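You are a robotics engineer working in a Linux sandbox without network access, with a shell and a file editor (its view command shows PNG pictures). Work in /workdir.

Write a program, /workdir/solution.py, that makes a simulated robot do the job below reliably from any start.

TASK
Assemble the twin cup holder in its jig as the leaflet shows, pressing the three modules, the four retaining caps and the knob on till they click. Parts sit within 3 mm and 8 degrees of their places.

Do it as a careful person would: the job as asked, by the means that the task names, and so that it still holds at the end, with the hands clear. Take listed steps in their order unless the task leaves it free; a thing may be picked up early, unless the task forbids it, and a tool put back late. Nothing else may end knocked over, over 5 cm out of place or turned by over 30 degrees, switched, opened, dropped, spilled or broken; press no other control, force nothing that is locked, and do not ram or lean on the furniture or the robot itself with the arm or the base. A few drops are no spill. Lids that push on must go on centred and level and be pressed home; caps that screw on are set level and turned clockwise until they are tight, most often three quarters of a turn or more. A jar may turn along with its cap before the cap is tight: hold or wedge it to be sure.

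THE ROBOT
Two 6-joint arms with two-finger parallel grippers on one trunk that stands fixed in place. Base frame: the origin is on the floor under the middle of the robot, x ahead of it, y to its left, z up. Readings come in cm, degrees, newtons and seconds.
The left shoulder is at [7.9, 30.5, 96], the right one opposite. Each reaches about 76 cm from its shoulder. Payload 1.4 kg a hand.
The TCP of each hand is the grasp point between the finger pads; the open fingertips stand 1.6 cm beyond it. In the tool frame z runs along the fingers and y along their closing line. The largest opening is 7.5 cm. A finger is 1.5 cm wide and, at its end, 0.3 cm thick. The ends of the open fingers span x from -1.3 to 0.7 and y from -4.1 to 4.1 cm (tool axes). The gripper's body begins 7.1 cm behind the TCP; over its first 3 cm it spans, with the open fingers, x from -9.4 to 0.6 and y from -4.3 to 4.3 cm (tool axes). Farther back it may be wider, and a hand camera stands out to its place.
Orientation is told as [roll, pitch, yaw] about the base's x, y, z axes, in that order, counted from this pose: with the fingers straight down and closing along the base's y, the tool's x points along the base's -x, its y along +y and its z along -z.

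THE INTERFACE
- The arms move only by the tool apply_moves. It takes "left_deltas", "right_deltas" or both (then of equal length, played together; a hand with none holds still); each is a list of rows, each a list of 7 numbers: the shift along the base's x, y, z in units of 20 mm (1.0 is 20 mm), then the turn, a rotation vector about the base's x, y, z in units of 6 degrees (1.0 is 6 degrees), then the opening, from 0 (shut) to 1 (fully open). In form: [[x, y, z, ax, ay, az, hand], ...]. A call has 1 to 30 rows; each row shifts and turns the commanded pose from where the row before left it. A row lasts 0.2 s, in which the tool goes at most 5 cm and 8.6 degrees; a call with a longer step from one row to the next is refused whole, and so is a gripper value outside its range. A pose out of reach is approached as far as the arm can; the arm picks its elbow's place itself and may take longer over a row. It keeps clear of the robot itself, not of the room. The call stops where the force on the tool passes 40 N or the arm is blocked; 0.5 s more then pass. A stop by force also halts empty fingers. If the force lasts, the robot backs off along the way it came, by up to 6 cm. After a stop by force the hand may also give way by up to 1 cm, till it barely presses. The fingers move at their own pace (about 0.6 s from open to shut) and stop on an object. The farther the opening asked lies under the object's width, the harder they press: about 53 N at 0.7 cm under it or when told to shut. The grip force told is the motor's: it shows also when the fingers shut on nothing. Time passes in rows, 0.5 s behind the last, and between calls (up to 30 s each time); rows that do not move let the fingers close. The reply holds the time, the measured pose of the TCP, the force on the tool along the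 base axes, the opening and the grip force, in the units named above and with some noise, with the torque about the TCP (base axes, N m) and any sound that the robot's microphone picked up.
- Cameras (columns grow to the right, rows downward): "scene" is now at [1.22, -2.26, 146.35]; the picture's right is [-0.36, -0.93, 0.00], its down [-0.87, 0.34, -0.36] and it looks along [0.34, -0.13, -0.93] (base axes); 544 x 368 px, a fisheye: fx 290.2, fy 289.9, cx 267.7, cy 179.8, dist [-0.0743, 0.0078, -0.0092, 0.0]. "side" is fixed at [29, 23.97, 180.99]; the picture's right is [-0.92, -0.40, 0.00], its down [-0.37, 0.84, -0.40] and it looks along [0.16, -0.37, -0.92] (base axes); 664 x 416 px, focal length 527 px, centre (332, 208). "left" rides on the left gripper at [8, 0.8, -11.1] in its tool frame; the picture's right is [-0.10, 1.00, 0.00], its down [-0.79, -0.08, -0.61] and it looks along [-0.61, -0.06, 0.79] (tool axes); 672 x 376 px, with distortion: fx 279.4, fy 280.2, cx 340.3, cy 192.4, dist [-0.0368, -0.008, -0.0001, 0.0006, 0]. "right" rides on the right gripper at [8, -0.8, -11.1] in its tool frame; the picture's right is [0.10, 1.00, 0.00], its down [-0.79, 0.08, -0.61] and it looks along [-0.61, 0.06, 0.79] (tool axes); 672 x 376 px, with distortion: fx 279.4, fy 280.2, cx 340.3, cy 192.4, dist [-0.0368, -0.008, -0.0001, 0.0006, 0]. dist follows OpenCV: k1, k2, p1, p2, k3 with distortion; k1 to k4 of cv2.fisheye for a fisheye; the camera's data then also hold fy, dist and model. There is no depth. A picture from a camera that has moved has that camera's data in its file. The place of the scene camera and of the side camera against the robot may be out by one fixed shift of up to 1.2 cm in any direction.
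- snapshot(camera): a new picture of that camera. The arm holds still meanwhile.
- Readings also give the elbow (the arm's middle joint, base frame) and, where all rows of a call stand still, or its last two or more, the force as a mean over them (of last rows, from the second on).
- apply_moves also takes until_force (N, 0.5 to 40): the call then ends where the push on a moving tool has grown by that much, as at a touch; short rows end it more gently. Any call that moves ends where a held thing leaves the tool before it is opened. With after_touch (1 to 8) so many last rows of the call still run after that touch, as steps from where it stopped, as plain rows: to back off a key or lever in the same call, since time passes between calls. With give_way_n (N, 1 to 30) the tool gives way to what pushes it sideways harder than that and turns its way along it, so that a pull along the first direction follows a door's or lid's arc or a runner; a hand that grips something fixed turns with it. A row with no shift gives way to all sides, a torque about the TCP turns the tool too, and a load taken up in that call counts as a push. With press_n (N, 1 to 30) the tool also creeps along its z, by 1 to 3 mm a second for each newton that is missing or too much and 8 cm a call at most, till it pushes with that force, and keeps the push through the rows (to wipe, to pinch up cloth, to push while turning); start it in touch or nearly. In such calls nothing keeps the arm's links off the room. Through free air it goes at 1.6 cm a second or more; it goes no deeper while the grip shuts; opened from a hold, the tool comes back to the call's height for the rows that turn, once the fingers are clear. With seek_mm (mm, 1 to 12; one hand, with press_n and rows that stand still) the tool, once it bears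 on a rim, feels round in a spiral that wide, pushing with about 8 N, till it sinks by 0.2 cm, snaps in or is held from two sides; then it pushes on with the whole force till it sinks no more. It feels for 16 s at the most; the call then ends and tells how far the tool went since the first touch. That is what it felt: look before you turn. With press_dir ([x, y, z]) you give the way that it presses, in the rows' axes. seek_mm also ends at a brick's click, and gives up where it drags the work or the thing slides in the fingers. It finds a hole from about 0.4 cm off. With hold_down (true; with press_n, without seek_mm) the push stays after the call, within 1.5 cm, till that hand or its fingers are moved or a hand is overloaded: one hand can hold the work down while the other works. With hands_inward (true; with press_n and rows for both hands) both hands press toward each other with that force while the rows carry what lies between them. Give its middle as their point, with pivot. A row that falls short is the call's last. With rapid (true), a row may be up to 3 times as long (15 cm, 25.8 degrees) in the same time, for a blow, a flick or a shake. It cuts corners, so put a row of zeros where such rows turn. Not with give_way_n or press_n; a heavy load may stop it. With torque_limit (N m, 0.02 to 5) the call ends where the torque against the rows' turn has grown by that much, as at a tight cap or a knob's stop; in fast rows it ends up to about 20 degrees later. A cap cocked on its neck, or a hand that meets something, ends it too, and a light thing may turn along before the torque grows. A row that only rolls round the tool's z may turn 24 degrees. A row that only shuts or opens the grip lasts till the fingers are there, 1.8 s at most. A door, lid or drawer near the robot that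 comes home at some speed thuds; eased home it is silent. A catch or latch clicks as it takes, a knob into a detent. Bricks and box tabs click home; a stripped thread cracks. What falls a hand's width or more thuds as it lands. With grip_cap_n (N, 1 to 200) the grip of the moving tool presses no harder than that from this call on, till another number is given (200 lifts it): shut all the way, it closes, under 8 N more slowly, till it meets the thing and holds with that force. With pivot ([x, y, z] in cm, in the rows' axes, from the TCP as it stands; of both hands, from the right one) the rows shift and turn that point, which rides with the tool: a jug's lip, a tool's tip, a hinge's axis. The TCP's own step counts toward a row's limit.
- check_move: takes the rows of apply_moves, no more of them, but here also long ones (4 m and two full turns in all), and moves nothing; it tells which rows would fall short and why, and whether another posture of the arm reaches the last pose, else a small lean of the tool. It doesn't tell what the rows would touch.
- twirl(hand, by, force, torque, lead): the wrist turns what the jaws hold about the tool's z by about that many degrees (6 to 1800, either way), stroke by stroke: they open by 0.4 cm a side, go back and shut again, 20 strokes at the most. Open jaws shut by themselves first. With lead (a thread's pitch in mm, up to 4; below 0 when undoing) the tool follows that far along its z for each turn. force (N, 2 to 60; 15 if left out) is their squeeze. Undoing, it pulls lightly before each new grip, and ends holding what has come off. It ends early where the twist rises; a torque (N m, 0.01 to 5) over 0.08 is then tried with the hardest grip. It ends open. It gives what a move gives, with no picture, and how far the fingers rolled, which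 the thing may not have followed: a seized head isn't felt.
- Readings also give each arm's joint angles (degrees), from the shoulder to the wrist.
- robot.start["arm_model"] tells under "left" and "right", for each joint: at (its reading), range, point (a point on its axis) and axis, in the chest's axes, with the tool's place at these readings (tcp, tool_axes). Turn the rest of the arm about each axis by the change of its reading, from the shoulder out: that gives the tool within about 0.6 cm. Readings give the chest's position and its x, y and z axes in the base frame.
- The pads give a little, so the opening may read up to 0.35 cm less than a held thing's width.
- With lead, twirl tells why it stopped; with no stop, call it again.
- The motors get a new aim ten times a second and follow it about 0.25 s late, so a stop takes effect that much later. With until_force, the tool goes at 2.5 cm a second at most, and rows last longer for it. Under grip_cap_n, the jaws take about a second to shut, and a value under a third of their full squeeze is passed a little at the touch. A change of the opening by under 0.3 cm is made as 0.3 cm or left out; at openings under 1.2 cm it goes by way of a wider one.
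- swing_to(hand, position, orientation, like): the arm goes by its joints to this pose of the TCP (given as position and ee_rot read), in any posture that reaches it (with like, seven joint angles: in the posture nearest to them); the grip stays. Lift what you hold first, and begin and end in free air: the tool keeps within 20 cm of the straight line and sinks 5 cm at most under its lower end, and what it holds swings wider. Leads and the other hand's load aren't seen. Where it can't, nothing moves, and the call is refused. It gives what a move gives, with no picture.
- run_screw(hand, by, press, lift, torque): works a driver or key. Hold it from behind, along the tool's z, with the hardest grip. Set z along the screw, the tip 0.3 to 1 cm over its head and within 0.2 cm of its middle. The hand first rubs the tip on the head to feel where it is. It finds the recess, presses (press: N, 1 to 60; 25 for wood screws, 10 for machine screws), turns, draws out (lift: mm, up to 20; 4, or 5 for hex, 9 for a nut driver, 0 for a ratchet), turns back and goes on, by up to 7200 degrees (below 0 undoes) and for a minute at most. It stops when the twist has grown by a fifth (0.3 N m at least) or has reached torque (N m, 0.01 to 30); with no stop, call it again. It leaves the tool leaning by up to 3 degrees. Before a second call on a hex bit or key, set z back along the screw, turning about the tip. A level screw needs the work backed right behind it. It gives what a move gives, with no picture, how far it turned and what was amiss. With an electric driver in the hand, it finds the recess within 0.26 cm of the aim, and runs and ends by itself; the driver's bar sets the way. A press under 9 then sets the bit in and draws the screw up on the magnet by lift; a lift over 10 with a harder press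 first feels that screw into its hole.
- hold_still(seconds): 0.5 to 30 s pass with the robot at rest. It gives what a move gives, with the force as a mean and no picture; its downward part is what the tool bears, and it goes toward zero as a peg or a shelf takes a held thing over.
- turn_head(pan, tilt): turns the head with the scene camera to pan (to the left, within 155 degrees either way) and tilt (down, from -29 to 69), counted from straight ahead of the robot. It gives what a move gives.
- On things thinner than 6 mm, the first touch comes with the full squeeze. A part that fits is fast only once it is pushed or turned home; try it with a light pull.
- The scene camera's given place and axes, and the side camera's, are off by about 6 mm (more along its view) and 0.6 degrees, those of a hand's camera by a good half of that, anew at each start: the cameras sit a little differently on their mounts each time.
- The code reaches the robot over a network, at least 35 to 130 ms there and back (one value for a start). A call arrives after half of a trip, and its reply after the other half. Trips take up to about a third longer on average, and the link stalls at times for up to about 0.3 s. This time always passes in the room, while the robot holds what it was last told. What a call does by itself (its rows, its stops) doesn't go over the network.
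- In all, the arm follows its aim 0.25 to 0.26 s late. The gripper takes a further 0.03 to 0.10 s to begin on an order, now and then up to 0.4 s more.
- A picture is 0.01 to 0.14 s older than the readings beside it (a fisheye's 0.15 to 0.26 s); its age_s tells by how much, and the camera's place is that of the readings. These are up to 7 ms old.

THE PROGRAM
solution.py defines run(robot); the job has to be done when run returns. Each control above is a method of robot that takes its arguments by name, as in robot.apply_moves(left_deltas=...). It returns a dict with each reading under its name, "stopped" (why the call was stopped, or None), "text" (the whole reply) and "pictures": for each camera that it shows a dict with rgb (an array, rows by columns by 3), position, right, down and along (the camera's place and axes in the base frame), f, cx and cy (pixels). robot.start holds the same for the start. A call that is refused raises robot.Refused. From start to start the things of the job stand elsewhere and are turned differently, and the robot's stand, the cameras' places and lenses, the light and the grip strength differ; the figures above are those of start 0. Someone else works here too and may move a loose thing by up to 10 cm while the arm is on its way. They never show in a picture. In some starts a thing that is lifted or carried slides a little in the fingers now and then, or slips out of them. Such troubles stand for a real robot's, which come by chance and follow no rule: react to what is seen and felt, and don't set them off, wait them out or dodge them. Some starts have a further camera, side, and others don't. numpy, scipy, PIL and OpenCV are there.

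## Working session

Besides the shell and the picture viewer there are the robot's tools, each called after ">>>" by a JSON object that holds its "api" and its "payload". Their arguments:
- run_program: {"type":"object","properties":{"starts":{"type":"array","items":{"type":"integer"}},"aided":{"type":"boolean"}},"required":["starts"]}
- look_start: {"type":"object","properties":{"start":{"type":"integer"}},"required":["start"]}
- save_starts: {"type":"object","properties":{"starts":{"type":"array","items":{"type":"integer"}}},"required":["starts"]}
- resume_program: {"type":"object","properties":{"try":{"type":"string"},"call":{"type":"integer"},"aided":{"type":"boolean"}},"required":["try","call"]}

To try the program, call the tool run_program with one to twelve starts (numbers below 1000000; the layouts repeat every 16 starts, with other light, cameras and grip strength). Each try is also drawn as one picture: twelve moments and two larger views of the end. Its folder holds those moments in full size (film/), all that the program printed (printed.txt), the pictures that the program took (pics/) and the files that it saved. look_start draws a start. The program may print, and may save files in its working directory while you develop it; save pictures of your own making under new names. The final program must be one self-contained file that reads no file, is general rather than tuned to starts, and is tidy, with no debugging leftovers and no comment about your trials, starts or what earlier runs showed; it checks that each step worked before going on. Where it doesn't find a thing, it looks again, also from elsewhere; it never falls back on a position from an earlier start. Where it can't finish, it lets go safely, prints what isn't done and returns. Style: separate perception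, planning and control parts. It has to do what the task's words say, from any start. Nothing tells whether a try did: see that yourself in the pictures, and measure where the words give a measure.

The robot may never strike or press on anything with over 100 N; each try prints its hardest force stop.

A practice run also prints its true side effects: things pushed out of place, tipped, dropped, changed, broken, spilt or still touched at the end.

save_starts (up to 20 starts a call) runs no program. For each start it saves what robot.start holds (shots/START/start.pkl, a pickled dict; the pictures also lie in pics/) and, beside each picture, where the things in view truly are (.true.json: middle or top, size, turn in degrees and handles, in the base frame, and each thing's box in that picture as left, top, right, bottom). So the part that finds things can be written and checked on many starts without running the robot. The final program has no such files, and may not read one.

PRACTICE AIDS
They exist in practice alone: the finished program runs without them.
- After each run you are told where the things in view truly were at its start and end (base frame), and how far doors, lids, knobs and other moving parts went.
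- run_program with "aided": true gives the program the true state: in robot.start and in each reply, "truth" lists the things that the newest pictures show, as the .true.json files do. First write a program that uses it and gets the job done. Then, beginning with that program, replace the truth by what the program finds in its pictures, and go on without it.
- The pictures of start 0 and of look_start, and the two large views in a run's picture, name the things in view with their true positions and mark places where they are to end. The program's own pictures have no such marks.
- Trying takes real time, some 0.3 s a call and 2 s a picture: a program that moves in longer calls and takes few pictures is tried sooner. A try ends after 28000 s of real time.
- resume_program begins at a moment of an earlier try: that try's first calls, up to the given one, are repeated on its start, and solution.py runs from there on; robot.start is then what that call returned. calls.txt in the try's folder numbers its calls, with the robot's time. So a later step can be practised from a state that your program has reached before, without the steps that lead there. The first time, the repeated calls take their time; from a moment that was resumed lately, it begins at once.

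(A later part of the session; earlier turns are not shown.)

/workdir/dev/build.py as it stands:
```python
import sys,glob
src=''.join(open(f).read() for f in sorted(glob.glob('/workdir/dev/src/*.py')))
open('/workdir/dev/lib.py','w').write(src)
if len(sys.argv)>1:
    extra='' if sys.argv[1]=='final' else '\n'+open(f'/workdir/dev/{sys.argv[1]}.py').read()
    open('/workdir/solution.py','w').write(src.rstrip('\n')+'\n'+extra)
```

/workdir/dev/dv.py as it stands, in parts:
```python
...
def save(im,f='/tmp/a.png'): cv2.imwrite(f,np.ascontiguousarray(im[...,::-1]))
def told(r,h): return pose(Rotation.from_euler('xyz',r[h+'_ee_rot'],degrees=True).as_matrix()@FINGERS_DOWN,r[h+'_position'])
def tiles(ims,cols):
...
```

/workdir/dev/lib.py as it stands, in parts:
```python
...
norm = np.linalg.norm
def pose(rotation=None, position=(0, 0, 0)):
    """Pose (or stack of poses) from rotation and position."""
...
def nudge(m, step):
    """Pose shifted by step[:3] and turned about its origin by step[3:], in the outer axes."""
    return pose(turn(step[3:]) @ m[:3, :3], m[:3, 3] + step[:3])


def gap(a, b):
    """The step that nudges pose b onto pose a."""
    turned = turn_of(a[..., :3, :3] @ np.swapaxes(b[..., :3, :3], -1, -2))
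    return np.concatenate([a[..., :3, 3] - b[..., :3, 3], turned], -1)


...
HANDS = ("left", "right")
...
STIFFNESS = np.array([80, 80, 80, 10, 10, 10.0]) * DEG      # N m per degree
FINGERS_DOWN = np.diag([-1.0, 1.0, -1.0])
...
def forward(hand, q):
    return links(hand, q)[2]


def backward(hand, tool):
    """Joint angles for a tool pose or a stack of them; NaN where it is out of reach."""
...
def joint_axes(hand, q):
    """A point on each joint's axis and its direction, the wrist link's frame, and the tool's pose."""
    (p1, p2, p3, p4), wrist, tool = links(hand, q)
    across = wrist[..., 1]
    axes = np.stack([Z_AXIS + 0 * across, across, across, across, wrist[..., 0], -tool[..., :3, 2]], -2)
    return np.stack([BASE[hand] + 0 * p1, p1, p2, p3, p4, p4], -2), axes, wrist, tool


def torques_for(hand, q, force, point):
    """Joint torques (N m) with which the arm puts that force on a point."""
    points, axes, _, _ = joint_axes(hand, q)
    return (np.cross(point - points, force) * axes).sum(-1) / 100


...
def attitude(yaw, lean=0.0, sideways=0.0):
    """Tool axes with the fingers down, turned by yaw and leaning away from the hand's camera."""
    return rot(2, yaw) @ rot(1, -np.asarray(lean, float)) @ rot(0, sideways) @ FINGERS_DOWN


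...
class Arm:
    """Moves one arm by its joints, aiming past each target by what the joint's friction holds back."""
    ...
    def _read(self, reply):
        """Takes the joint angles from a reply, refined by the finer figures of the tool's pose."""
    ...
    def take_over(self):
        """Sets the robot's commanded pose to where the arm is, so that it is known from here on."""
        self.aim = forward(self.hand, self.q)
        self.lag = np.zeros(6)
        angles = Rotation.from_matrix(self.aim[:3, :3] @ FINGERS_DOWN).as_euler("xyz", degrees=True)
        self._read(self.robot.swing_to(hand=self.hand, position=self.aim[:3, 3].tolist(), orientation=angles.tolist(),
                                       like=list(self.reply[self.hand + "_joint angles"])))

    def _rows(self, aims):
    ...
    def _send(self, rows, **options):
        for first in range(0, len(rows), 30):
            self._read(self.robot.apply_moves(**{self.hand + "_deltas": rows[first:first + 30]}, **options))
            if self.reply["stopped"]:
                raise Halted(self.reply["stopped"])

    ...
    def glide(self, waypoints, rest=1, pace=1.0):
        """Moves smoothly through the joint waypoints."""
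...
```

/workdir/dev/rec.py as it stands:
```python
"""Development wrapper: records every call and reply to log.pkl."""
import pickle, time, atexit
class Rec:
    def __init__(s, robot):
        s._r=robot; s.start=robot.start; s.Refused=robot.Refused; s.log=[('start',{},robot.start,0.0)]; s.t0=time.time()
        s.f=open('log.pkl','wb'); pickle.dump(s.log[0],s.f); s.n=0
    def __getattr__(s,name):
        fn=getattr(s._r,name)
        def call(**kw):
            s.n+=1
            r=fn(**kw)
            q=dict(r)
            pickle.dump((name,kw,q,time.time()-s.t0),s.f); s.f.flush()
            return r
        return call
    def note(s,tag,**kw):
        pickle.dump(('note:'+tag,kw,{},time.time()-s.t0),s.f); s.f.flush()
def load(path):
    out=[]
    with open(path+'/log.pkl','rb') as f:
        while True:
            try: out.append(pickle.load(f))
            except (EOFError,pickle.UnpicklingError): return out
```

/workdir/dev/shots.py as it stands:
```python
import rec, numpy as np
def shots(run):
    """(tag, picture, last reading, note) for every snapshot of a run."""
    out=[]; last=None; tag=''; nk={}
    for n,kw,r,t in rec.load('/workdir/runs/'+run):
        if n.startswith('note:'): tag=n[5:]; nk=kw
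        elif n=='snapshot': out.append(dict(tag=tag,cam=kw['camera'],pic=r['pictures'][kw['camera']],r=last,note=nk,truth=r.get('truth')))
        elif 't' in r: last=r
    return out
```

View /tmp/a.png

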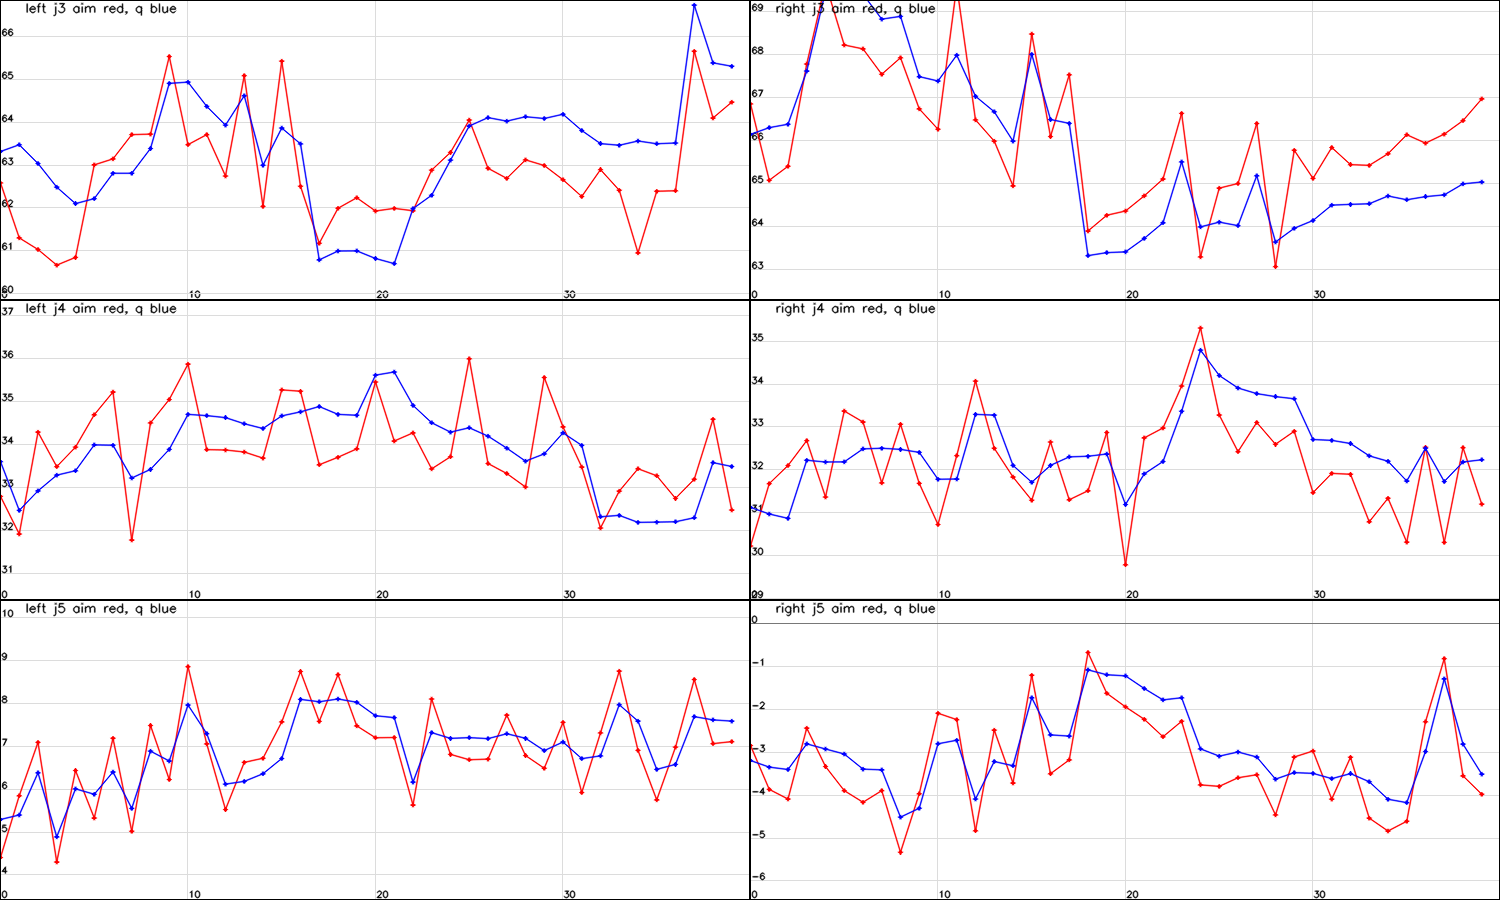

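```bash
cd /workdir/dev && cat > t.py <<'E'
from dv import *
L=rec.load('/workdir/runs/008_start2')
class Fake:
    start=L[0][2]
A={h:Arm(Fake,h) for h in HANDS}; aim={}; rows=[]; tag=''
for n,kw,r,t in L[1:]:
    if n.startswith('note'): tag=n; continue
    if n=='swing_to':
        h=kw['hand']; aim[h]=pose(Rotation.from_euler('xyz',kw['orientation'],degrees=True).as_matrix()@FINGERS_DOWN,kw['position'])
    if n=='apply_moves':
        for h in HANDS:
            for row in kw.get(h+'_deltas',[]): aim[h]=nudge(aim[h],np.array(row[:6])*np.repeat([2,6],3))
    if n in('apply_moves','swing_to'):
        for h in aim:
            a=A[h]; a._read(r); P,ax,_,T=joint_axes(h,a.q); F=np.array(r[h+'_wrist_force']); M=np.array(r[h+'_ft_torque'])
            tau=torques_for(h,a.q,F,T[:3,3])+ax@M
            rows.append((h,h+'_deltas' in kw,tag,backward(h,aim[h])-a.q,tau/STIFFNESS,a.q,r['t'],F))
for r in [r for r in rows if r[0]=='right' and r[2]=='note:steps'][:18]: print(r[3],r[4],r[3]+r[4])
print('idle left')
for r in [r for r in rows if r[0]=='left' and not r[1]][-8:]: print(r[3],r[4],r[5],r[7])
E
python t.py
```

```text
[0.5  1.4  0.24 0.95 0.56 0.84] [-0.4  -0.37  0.    1.65 -1.32  0.11] [ 0.1   1.03  0.24  2.6  -0.76  0.95]
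[0.53 1.44 0.28 1.01 0.61 0.9 ] [-0.23 -0.58 -0.43 -0.8  -0.86 -0.01] [ 0.3   0.86 -0.15  0.2  -0.25  0.89]
[0.38 1.39 0.32 0.58 0.69 0.91] [-0.19 -0.38 -0.02  1.63 -0.97 -0.01] [ 0.19  1.01  0.29  2.21 -0.28  0.9 ]
[0.42 1.48 0.39 0.65 0.77 0.84] [-0.17 -0.78 -0.49 -0.08 -0.72 -0.13] [ 0.26  0.7  -0.09  0.57  0.06  0.71]
[0.44 1.24 0.5  0.57 0.45 0.84] [-0.2  -0.37 -0.16  0.37 -0.77 -0.16] [ 0.24  0.88  0.34  0.94 -0.32  0.68]
[0.38 1.42 0.61 0.76 0.62 0.93] [-0.07 -0.31 -0.17 -0.03 -0.48 -0.33] [0.31 1.11 0.43 0.72 0.14 0.6 ]
[0.45 1.41 0.62 0.66 0.42 0.7 ] [-0.27 -0.28 -0.12  0.31 -0.92 -0.18] [ 0.18  1.12  0.5   0.97 -0.51  0.52]
[0.6  1.17 0.9  0.47 0.42 0.65] [-0.04 -0.17 -0.13 -0.3  -0.1  -0.23] [0.56 1.   0.77 0.17 0.31 0.42]
[-0.64 -1.76 -0.76 -0.8  -0.51 -0.64] [ 0.21  0.43 -0.   -1.87  0.78  0.45] [-0.43 -1.33 -0.76 -2.67  0.26 -0.19]
[-0.69 -1.78 -0.79 -0.83 -0.55 -0.69] [0.13 0.8  0.68 1.56 0.37 0.38] [-0.55 -0.98 -0.11  0.73 -0.19 -0.31]
[-0.57 -1.77 -0.9  -0.79 -0.64 -0.72] [ 0.13  0.35 -0.1  -2.26  0.39 -0.02] [-0.44 -1.42 -1.   -3.05 -0.25 -0.74]
[-0.39 -1.93 -0.57 -0.91 -0.76 -0.82] [0.3  0.64 0.6  1.73 0.95 0.31] [-0.09 -1.29  0.03  0.82  0.19 -0.51]
[-0.34 -1.98 -0.68 -0.98 -0.84 -0.9 ] [ 0.03  0.67  0.22 -1.42  0.1   0.33] [-0.31 -1.32 -0.46 -2.39 -0.74 -0.57]
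[-0.27 -1.89 -0.89 -0.7  -0.69 -1.05] [ 0.02  0.35 -0.06 -2.09  0.26  0.21] [-0.25 -1.53 -0.95 -2.79 -0.43 -0.84]
[-0.43 -1.69 -1.09 -0.36 -0.4  -0.7 ] [-0.12  0.38 -0.05 -2.12 -0.09  0.23] [-0.55 -1.31 -1.14 -2.48 -0.49 -0.46]
[-0.26 -1.71 -1.42 -0.39 -0.78 -0.96] [ 0.26  0.69  0.33 -0.58  1.06 -0.18] [-0.   -1.02 -1.09 -0.97  0.28 -1.14]
[-0.24 -1.98  1.1   0.67  0.51 -0.86] [ 0.41 -0.43 -1.31 -8.44  1.09 -0.38] [ 0.17 -2.41 -0.21 -7.77  1.6  -1.24]
[ 0.47 -1.88  0.93  0.42 -0.77 -0.81] [-0.15 -0.19 -0.91 -6.33 -0.22  0.19] [ 0.32 -2.07  0.02 -5.91 -1.   -0.62]
idle left
[ 0.42 -0.59  0.86 -0.15 -0.5  -0.76] [-0.01  0.01 -0.08 -0.49 -0.04  0.2 ] [ 12.71  -8.9  111.03  75.02  -2.6  -11.2 ] [ 0.5 -0.1  0.1]
[ 0.4  -0.53  0.83 -0.16 -0.46 -0.75] [-0.05  0.11 -0.03 -1.39 -0.44  0.51] [ 12.73  -8.95 111.06  75.02  -2.64 -11.21] [ 1.  -0.5 -0.8]
[ 0.36 -0.5   0.78 -0.14 -0.45 -0.73] [-0.01  0.18 -0.02 -1.96 -0.11  0.09] [ 12.77  -8.98 111.11  75.01  -2.65 -11.23] [ 1.3  0.1 -1.2]
[ 0.35 -0.51  0.78 -0.15 -0.4  -0.72] [-0.01 -0.04 -0.14 -0.69 -0.03  0.19] [ 12.77  -8.98 111.11  75.01  -2.7  -11.23] [ 0.5 -0.1  0.3]
[ 0.34 -0.48  0.8  -0.18 -0.41 -0.72] [-0.04 -0.1  -0.38 -1.92  0.2   0.04] [ 12.79  -9.01 111.1   75.05  -2.69 -11.24] [1.4 0.  0.8]
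[ 0.34 -0.47  0.81 -0.23 -0.41 -0.71] [ 0.1  -0.05 -0.29 -2.06  0.58  0.09] [ 12.79  -9.01 111.08  75.1   -2.69 -11.24] [1.1 0.7 0.2]
[ 0.34 -0.47  0.81 -0.23 -0.41 -0.71] [-0.04 -0.15 -0.16  0.13 -0.4   0.22] [ 12.79  -9.01 111.08  75.1   -2.69 -11.24] [ 0.  -0.4  1. ]
[ 0.34 -0.47  0.81 -0.23 -0.41 -0.71] [ 0.08 -0.05 -0.41 -2.39  0.44 -0.15] [ 12.79  -9.01 111.08  75.1   -2.69 -11.24] [1.7 0.9 0.7]
```

```bash
cd /workdir/dev && cat > t.py <<'E'
from dv import *
L=rec.load('/workdir/runs/008_start2'); E=[]; tag=''
for n,kw,r,t in L[1:]:
    if n.startswith('note'): tag=n
    if n=='apply_moves' and 'right_deltas' in kw:
        a=r['right_joint angles']; q=np.array([a[0],a[1],a[3],a[4],-(a[5]-90),-a[6]]); E.append(gap(told(r,'right'),forward('right',q)))
        if tag=='note:steps': print(q,r['right_position'],r['right_ee_rot'],E[-1][:3],r['t'],len(kw['right_deltas']))
print(np.mean(E,0),np.std(E,0))
print(L[-1][2].get('text','')[:1500])
E
python t.py
```

```text
[ 14.5  36.5  81.4  52.9  -3.8 -13.8] [46.5, -19.56, 86.64] [-1.4, -9.8, 0.5] [0.01 0.03 0.01] 115.3 3
[ 14.5  36.5  81.4  52.9  -3.8 -13.8] [46.49, -19.55, 86.62] [-1.4, -9.8, 0.5] [ 0.    0.04 -0.01] 116.3 2
[ 14.7  36.6  81.4  53.4  -3.8 -13.8] [46.23, -19.48, 86.55] [-1.6, -9.3, 0.8] [ 0.    0.03 -0.01] 117.3 2
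[ 14.8  36.6  81.4  53.4  -3.8 -13.6] [46.19, -19.46, 86.53] [-1.6, -9.2, 1.0] [-0.02 -0.01 -0.03] 118.2 2
[ 14.9  36.9  81.4  53.6  -3.3 -13.5] [46.03, -19.32, 86.3] [-1.4, -8.6, 1.2] [ 0.01 -0.04 -0.06] 119.2 2
[ 15.1  37.   81.5  53.6  -3.3 -13.4] [45.9, -19.15, 86.25] [-1.4, -8.5, 1.6] [-0.02  0.02 -0.  ] 120.1 2
[ 15.3  37.2  81.7  53.9  -2.9 -13. ] [45.61, -19.06, 86.04] [-1.2, -7.7, 2.2] [ 0.02 -0.04  0.  ] 121.1 2
[ 15.5  37.8  81.8  54.5  -2.5 -12.5] [45.11, -18.91, 85.57] [-1.2, -6.3, 2.9] [-0.01  0.01 -0.04] 122.1 2
[ 14.8  36.7  80.6  53.4  -3.6 -13.5] [46.62, -19.31, 86.85] [-1.3, -9.9, 1.1] [ 0.03 -0.01  0.02] 123.4 4
[ 14.8  36.7  80.6  53.4  -3.6 -13.5] [46.64, -19.31, 86.87] [-1.3, -10.0, 1.1] [ 0.05 -0.01  0.04] 124.4 2
[ 14.6  36.6  80.6  53.3  -3.6 -13.5] [46.67, -19.41, 86.88] [-1.2, -10.1, 0.9] [-0.01  0.02 -0.02] 125.3 2
[ 14.3  36.7  80.2  53.3  -3.6 -13.5] [46.93, -19.54, 87.04] [-1.1, -10.4, 0.6] [0.   0.05 0.04] 126.3 2
[ 14.2  36.6  80.2  53.3  -3.6 -13.5] [46.98, -19.66, 87.05] [-1.1, -10.5, 0.4] [ 0.02 -0.   -0.02] 127.3 2
[ 13.9  36.3  80.2  52.8  -3.9 -13.6] [47.29, -19.89, 87.26] [-1.3, -11.3, 0.1] [ 0.   -0.   -0.02] 128.2 2
[ 13.9  35.9  80.2  52.3  -4.4 -14.1] [47.6, -19.94, 87.53] [-1.4, -12.4, -0.6] [ 0.01 -0.02 -0.04] 129.2 2
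[ 13.3  35.5  80.1  51.9  -4.4 -14.3] [47.95, -20.3, 87.85] [-1.2, -13.2, -1.3] [-0.01 -0.02 -0.06] 130.1 2
[ 13.3  35.5  80.2  52.1  -4.2 -14.2] [47.82, -20.27, 87.85] [-1.0, -12.9, -1.3] [ 0.   -0.01 -0.01] 131.1 2
[ 13.6  35.4  80.7  52.7  -4.4 -14.3] [47.26, -20.2, 87.69] [-1.5, -11.9, -1.0] [-0.03  0.01 -0.01] 132.0 2
[ 13.3  35.5  81.3  52.9  -4.8 -14.2] [46.94, -20.63, 87.36] [-2.1, -11.1, -1.1] [-0.03  0.01 -0.01] 133.0 2
[ 13.6  35.2  81.3  53.1  -4.8 -14.3] [46.85, -20.41, 87.57] [-2.0, -11.2, -0.9] [-0.03  0.02 -0.01] 134.0 2
[ 14.4  35.3  82.2  52.5  -4.3 -14.1] [46.47, -19.82, 87.09] [-1.7, -10.8, 0.0] [-0.01 -0.03 -0.03] 134.9 2
[ 14.1  34.8  82.4  53.   -4.2 -14.1] [46.27, -20.08, 87.41] [-1.7, -10.5, -0.3] [-0.02 -0.04  0.03] 135.9 2
[ 13.6  34.9  82.3  52.8  -4.  -14.3] [46.5, -20.26, 87.35] [-1.3, -10.7, -0.9] [ 0.02  0.03 -0.01] 136.8 2
[ 13.9  34.9  82.3  52.4  -4.4 -14.3] [46.62, -20.13, 87.39] [-1.7, -11.2, -0.6] [-0.    0.02  0.03] 137.8 2
[ 14.3  33.9  83.4  52.1  -4.8 -14.3] [46.28, -20.04, 87.58] [-2.0, -11.5, -0.2] [-0.    0.01  0.  ] 139.0 2
[ 14.6  32.9  83.8  51.6  -4.6 -14.2] [46.35, -19.73, 88.09] [-1.5, -12.5, 0.1] [-0.01  0.03 -0.01] 140.0 2
[ -9.1   0.3 133.2  14.9   0.9   1.6] [38.48, -35.1, 87.14] [-0.1, -31.6, -7.2] [-0.03 -0.03  0.01] 142.7 11
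[-0.    0.   -0.01  0.01 -0.    0.  ] [0.02 0.02 0.03 0.04 0.06 0.05]
t: 175.4
left_position: [25.45, 34.5, 98.59]
left_ee_rot: [-2.1, -3.3, 1.5]
left_wrist_force: [1.7, 0.9, 0.7]
left_ft_torque: [-0.01, 0.01, 0.01]
left_width: 0.0
left_finger_force: 43.9
left_joint angles: [-12.8, -9.0, 0.0, 111.1, 75.1, 87.3, -11.2]
left_elbow: [3.89, 29.5, 122.09]
right_position: [26.01, -31.42, 98.62]
right_ee_rot: [-1.6, 2.0, -1.5]
right_wrist_force: [2.3, 0.4, 3.2]
right_ft_torque: [-0.07, -0.04, -0.07]
right_width: 0.0
right_finger_force: 44.6
right_joint angles: [-2.5, -4.2, 0.0, 107.6, 78.6, 91.6, -1.0]
right_elbow: [6.1, -29.99, 122.28]
right joints allow a turn about the tool's z of: [130.0, -120.0]
chest position: [0.02, -0.01, 96.0]
chest axes: [[1.0, 0.0, 0.0], [0.0, 1.0, 0.0], [0.0, 0.0, 1.0]]
head pan, tilt: [16.1, 42.9]
```

```bash
cd /workdir/dev && cat > exp_fric.py <<'E'
import sys,time,pickle
np.set_printoptions(precision=2,suppress=True,linewidth=170)
def run(robot):
    h='right'; a=Arm(robot,h); a.take_over(); out=open('out.txt','w')
    home=backward(h,pose(attitude(0,20),(54,-24,88))); a.glide([home])
    def go(aims): a._send(a._rows([forward(h,q) for q in aims])); return a.q
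    A=home-2.; B=home+2.
    for name,n,rest in (('1row',1,1),('1row long rest',1,6),('8rows',8,1)):
        Q=np.array([[go([u+(v-u)*t for t in np.arange(1,n+1)/n]+[v]*rest) for u,v in ((A,B),(B,A))] for i in range(9)])[1:]
        print(name,'lag+',(B-Q[:,0]).mean(0),Q[:,0].std(0),'lag-',(A-Q[:,1]).mean(0),Q[:,1].std(0),file=out)
        print(np.c_[B-Q[:,0],A-Q[:,1]],file=out)
    for k in range(2):
        go([A,A]); print('ratchet',file=out); print(B-go([A+(B-A)*t for t in np.arange(1,9)/8]),file=out)
        for i in range(5): print(B-go([B]*(1 if k else 6)),file=out)
    a.glide([backward(h,pose(attitude(0,0),(30,-33,99)))])
E
python build.py exp_fric
```

```text
(no output)
```

>>> {"api": "run_program", "payload": {"starts": [2], "aided": true}}

```text
start 2: the program ran to its end; ended at 128 s after 71 calls; force stops 0; side effects: none; picture: runs/011_start2/film.png
truly, at the start (base frame, cm): blue well mat middle [54.7, 15.4, 74.4], turned 34.0 degrees; white light ring middle [55.9, 28.0, 74.4], turned 153.0 degrees; blue well mat middle [35.1, 17.3, 74.4], turned -4.0 degrees; white light ring middle [68.0, -25.7, 74.4], turned -137.0 degrees; orange grip finger middle [40.5, -3.7, 75.4], turned 103.0 degrees; orange grip finger middle [46.5, 7.7, 75.4], turned -63.0 degrees; orange grip finger middle [40.0, 10.3, 75.4], turned 68.0 degrees; orange grip finger middle [70.6, 25.8, 75.4], turned 95.0 degrees; orange grip finger middle [44.9, 12.1, 75.4], turned 101.0 degrees; orange grip finger middle [47.0, 20.0, 75.4], turned 103.0 degrees; black trim bezel middle [69.9, -5.5, 74.4], turned -92.0 degrees; black charger module middle [41.6, -37.4, 75.0], turned 168.0 degrees; yellow lamp module middle [59.0, -38.1, 74.7], turned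 -146.0 degrees; green dimmer module middle [56.0, -30.3, 74.9], turned -59.0 degrees; silver dimmer knob middle [47.7, -37.0, 74.7], turned -10.0 degrees; white retaining cap middle [39.8, -9.2, 74.6], turned 55.0 degrees
truly, at the end (base frame, cm): blue well mat middle [54.7, 15.4, 74.4], turned 34.0 degrees; white light ring middle [55.9, 28.0, 74.4], turned 153.0 degrees; blue well mat middle [35.1, 17.3, 74.4], turned -4.0 degrees; white light ring middle [68.0, -25.7, 74.4], turned -137.0 degrees; orange grip finger middle [40.5, -3.7, 75.4], turned 103.0 degrees; orange grip finger middle [46.5, 7.7, 75.4], turned -63.0 degrees; orange grip finger middle [40.0, 10.3, 75.4], turned 68.0 degrees; orange grip finger middle [70.6, 25.8, 75.4], turned 95.0 degrees; orange grip finger middle [44.9, 12.1, 75.4], turned 101.0 degrees; orange grip finger middle [47.0, 20.0, 75.4], turned 103.0 degrees; black trim bezel middle [69.9, -5.5, 74.4], turned -92.0 degrees; black charger module middle [41.6, -37.4, 75.0], turned 168.0 degrees; yellow lamp module middle [59.0, -38.1, 74.7], turned -146.0 degrees; green dimmer module middle [56.0, -30.3, 74.9], turned -59.0 degrees; silver dimmer knob middle [47.7, -37.0, 74.7], turned -10.0 degrees; white retaining cap middle [39.8, -9.2, 74.6], turned 55.0 degrees
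```

```bash
cat /workdir/runs/011_start2/out.txt
```

```text
1row lag+ [0.13 0.99 0.87 0.88 0.67 0.86] [0.17 0.42 0.68 0.42 0.09 0.15] lag- [ 0.11 -1.87 -1.08 -0.54 -0.84 -1.02] [0.2  0.54 0.85 0.39 0.12 0.2 ]
[[ 0.48  1.35  0.44  0.93  0.5   0.5   0.1  -1.77 -0.97 -0.78 -0.99 -1.11]
 [ 0.02  1.3   0.74  0.85  0.77  0.97  0.39 -2.63 -0.24 -0.87 -0.89 -1.29]
 [ 0.21  0.35  1.86  0.27  0.67  0.78  0.25 -2.32 -0.14 -0.97 -0.9  -0.9 ]
 [ 0.04  1.28  0.36  1.25  0.67  0.96  0.08 -2.47 -0.35 -0.64 -0.71 -1.01]
 [ 0.14  1.33  0.34  1.44  0.58  0.96  0.25 -1.55 -2.03 -0.14 -1.03 -1.23]
 [ 0.16  1.29 -0.03  1.34  0.7   0.91  0.04 -1.19 -2.26  0.13 -0.78 -1.09]
 [-0.15  0.42  1.52  0.64  0.81  0.96 -0.33 -1.09 -2.09 -0.19 -0.68 -0.62]
 [ 0.12  0.59  1.76  0.34  0.65  0.87  0.09 -1.92 -0.54 -0.88 -0.73 -0.92]]
1row long rest lag+ [0.01 1.5  0.21 0.91 0.67 0.85] [0.23 0.34 0.61 0.43 0.04 0.2 ] lag- [-0.05 -1.59 -1.32 -0.44 -0.74 -0.83] [0.22 0.46 0.58 0.29 0.15 0.22]
[[ 0.08  1.49  0.42  0.6   0.58  0.8  -0.23 -2.15 -0.54 -0.95 -0.83 -0.76]
 [-0.42  1.84 -0.26  1.03  0.69  1.19 -0.18 -1.27 -1.98 -0.3  -0.52 -0.55]
 [ 0.07  1.69 -0.44  1.54  0.65  0.8   0.21 -0.87 -1.84 -0.53 -0.9  -1.22]
 [ 0.01  1.7  -0.21  1.01  0.7   0.98  0.1  -1.77 -1.15 -0.65 -0.7  -0.92]
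 [ 0.35  1.45  0.87  0.47  0.69  0.47  0.03 -1.27 -2.05 -0.15 -0.72 -0.98]
 [-0.17  1.34  0.91  0.49  0.69  0.87 -0.52 -1.26 -1.55 -0.16 -0.51 -0.5 ]
 [-0.1   0.71  0.96  0.53  0.7   0.99  0.13 -2.22 -0.56 -0.68 -0.84 -0.84]
 [ 0.28  1.79 -0.59  1.59  0.68  0.7   0.05 -1.9  -0.91 -0.07 -0.91 -0.92]]
8rows lag+ [0.4  1.49 0.76 0.64 0.65 0.92] [0.09 0.18 0.42 0.3  0.16 0.13] lag- [-0.46 -1.93 -1.14 -0.8  -0.55 -0.89] [0.12 0.24 0.38 0.26 0.1  0.15]
[[ 0.4   1.68  0.84  0.41  0.57  0.98 -0.57 -1.63 -1.66 -0.79 -0.43 -0.82]
 [ 0.4   1.74  0.72  0.43  0.63  0.98 -0.63 -1.52 -1.75 -0.27 -0.41 -0.71]
 [ 0.43  1.45  0.04  1.23  0.69  1.06 -0.43 -1.87 -1.28 -0.6  -0.63 -0.95]
 [ 0.44  1.67  0.35  0.92  0.45  0.76 -0.44 -2.26 -0.96 -0.86 -0.63 -0.83]
 [ 0.54  1.16  1.56  0.23  0.48  0.72 -0.25 -1.93 -0.65 -0.98 -0.62 -1.23]
 [ 0.45  1.38  0.68  0.75  0.59  0.81 -0.46 -2.2  -0.74 -1.17 -0.49 -0.82]
 [ 0.3   1.35  1.05  0.65  0.89  0.97 -0.53 -2.11 -0.92 -0.96 -0.47 -0.79]
 [ 0.24  1.52  0.87  0.49  0.89  1.11 -0.32 -1.96 -1.18 -0.81 -0.69 -0.94]]
ratchet
[0.62 1.36 0.95 0.72 0.68 0.97]
[0.58 1.28 0.94 0.51 0.49 0.74]
[0.56 1.26 0.92 0.52 0.49 0.75]
[0.56 1.22 0.94 0.45 0.48 0.76]
[0.55 1.24 0.87 0.48 0.47 0.71]
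[0.53 1.21 0.86 0.46 0.46 0.68]
ratchet
[0.44 1.81 0.04 1.05 0.89 1.06]
[0.38 1.77 0.04 1.04 0.88 0.98]
[0.37 1.75 0.03 1.05 0.88 0.99]
[0.37 1.77 0.03 1.   0.88 0.99]
[0.36 1.76 0.03 1.01 0.88 1.  ]
[0.34 1.76 0.02 1.   0.92 1.01]
```

```bash
cd /workdir/dev && cat > t.py <<'E'
from dv import *
L=pickle.load(open('/workdir/runs/010_start2/fric.pkl','rb')); X=[]
for h in HANDS:
  for k in (0,1):
    R=[l for l in L if l[1]==h and l[0][0]==k]
    for l in R:
        tag,_,q0,a0,aims,q1,t=l; a1=aims[-1]; s=np.sign(a1-q0-Arm.DROOP); moved=(q1-q0)*s>.15
        J=(forward(h,a1+np.array([0,0,0,0,0,0]))[:3,3]); 
        step=norm(gap(forward(h,a1),forward(h,a0))[:3]); last=norm(gap(forward(h,a1),forward(h,aims[-2] if len(aims)>1 else a0))[:3])
        X.append((h=='left',k,tag[1],step,last,*(a1-q1),*s,*moved))
X=np.array(X)
for j in (0,2,4):
    res=np.full(len(X),np.nan)
    for h in (0,1):
        for k in (0,1):
            for s in (-1,1):
                m=(X[:,0]==h)&(X[:,1]==k)&(X[:,11+j]==s)&(X[:,17+j]>0); res[m]=X[m,5+j]-X[m,5+j].mean()
    for n in (1,3):
        print('j',j+1,'rows',n,[(lo,int(m.sum()),round(np.std(res[m]),2)) for lo,hi in ((0,1),(1,2),(2,3),(3,4.5),(4.5,10)) for m in [(X[:,2]==n)&(X[:,3]>=lo)&(X[:,3]<hi)&np.isfinite(res)] if m.sum()>3])
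E
python t.py
```

```text
j 1 rows 1 [(0, 35, np.float64(0.17)), (1, 77, np.float64(0.17)), (2, 53, np.float64(0.19)), (3, 33, np.float64(0.15)), (4.5, 14, np.float64(0.21))]
j 1 rows 3 [(0, 12, np.float64(0.18)), (1, 45, np.float64(0.19)), (2, 35, np.float64(0.17)), (3, 31, np.float64(0.13)), (4.5, 5, np.float64(0.12))]
j 3 rows 1 [(0, 19, np.float64(0.32)), (1, 44, np.float64(0.41)), (2, 48, np.float64(0.46)), (3, 29, np.float64(0.57)), (4.5, 14, np.float64(0.66))]
j 3 rows 3 [(0, 11, np.float64(0.29)), (1, 37, np.float64(0.43)), (2, 33, np.float64(0.34)), (3, 34, np.float64(0.41)), (4.5, 7, np.float64(0.39))]
j 5 rows 1 [(0, 28, np.float64(0.17)), (1, 65, np.float64(0.17)), (2, 53, np.float64(0.16)), (3, 30, np.float64(0.14)), (4.5, 9, np.float64(0.15))]
j 5 rows 3 [(0, 17, np.float64(0.18)), (1, 41, np.float64(0.18)), (2, 27, np.float64(0.17)), (3, 32, np.float64(0.15)), (4.5, 6, np.float64(0.22))]
```

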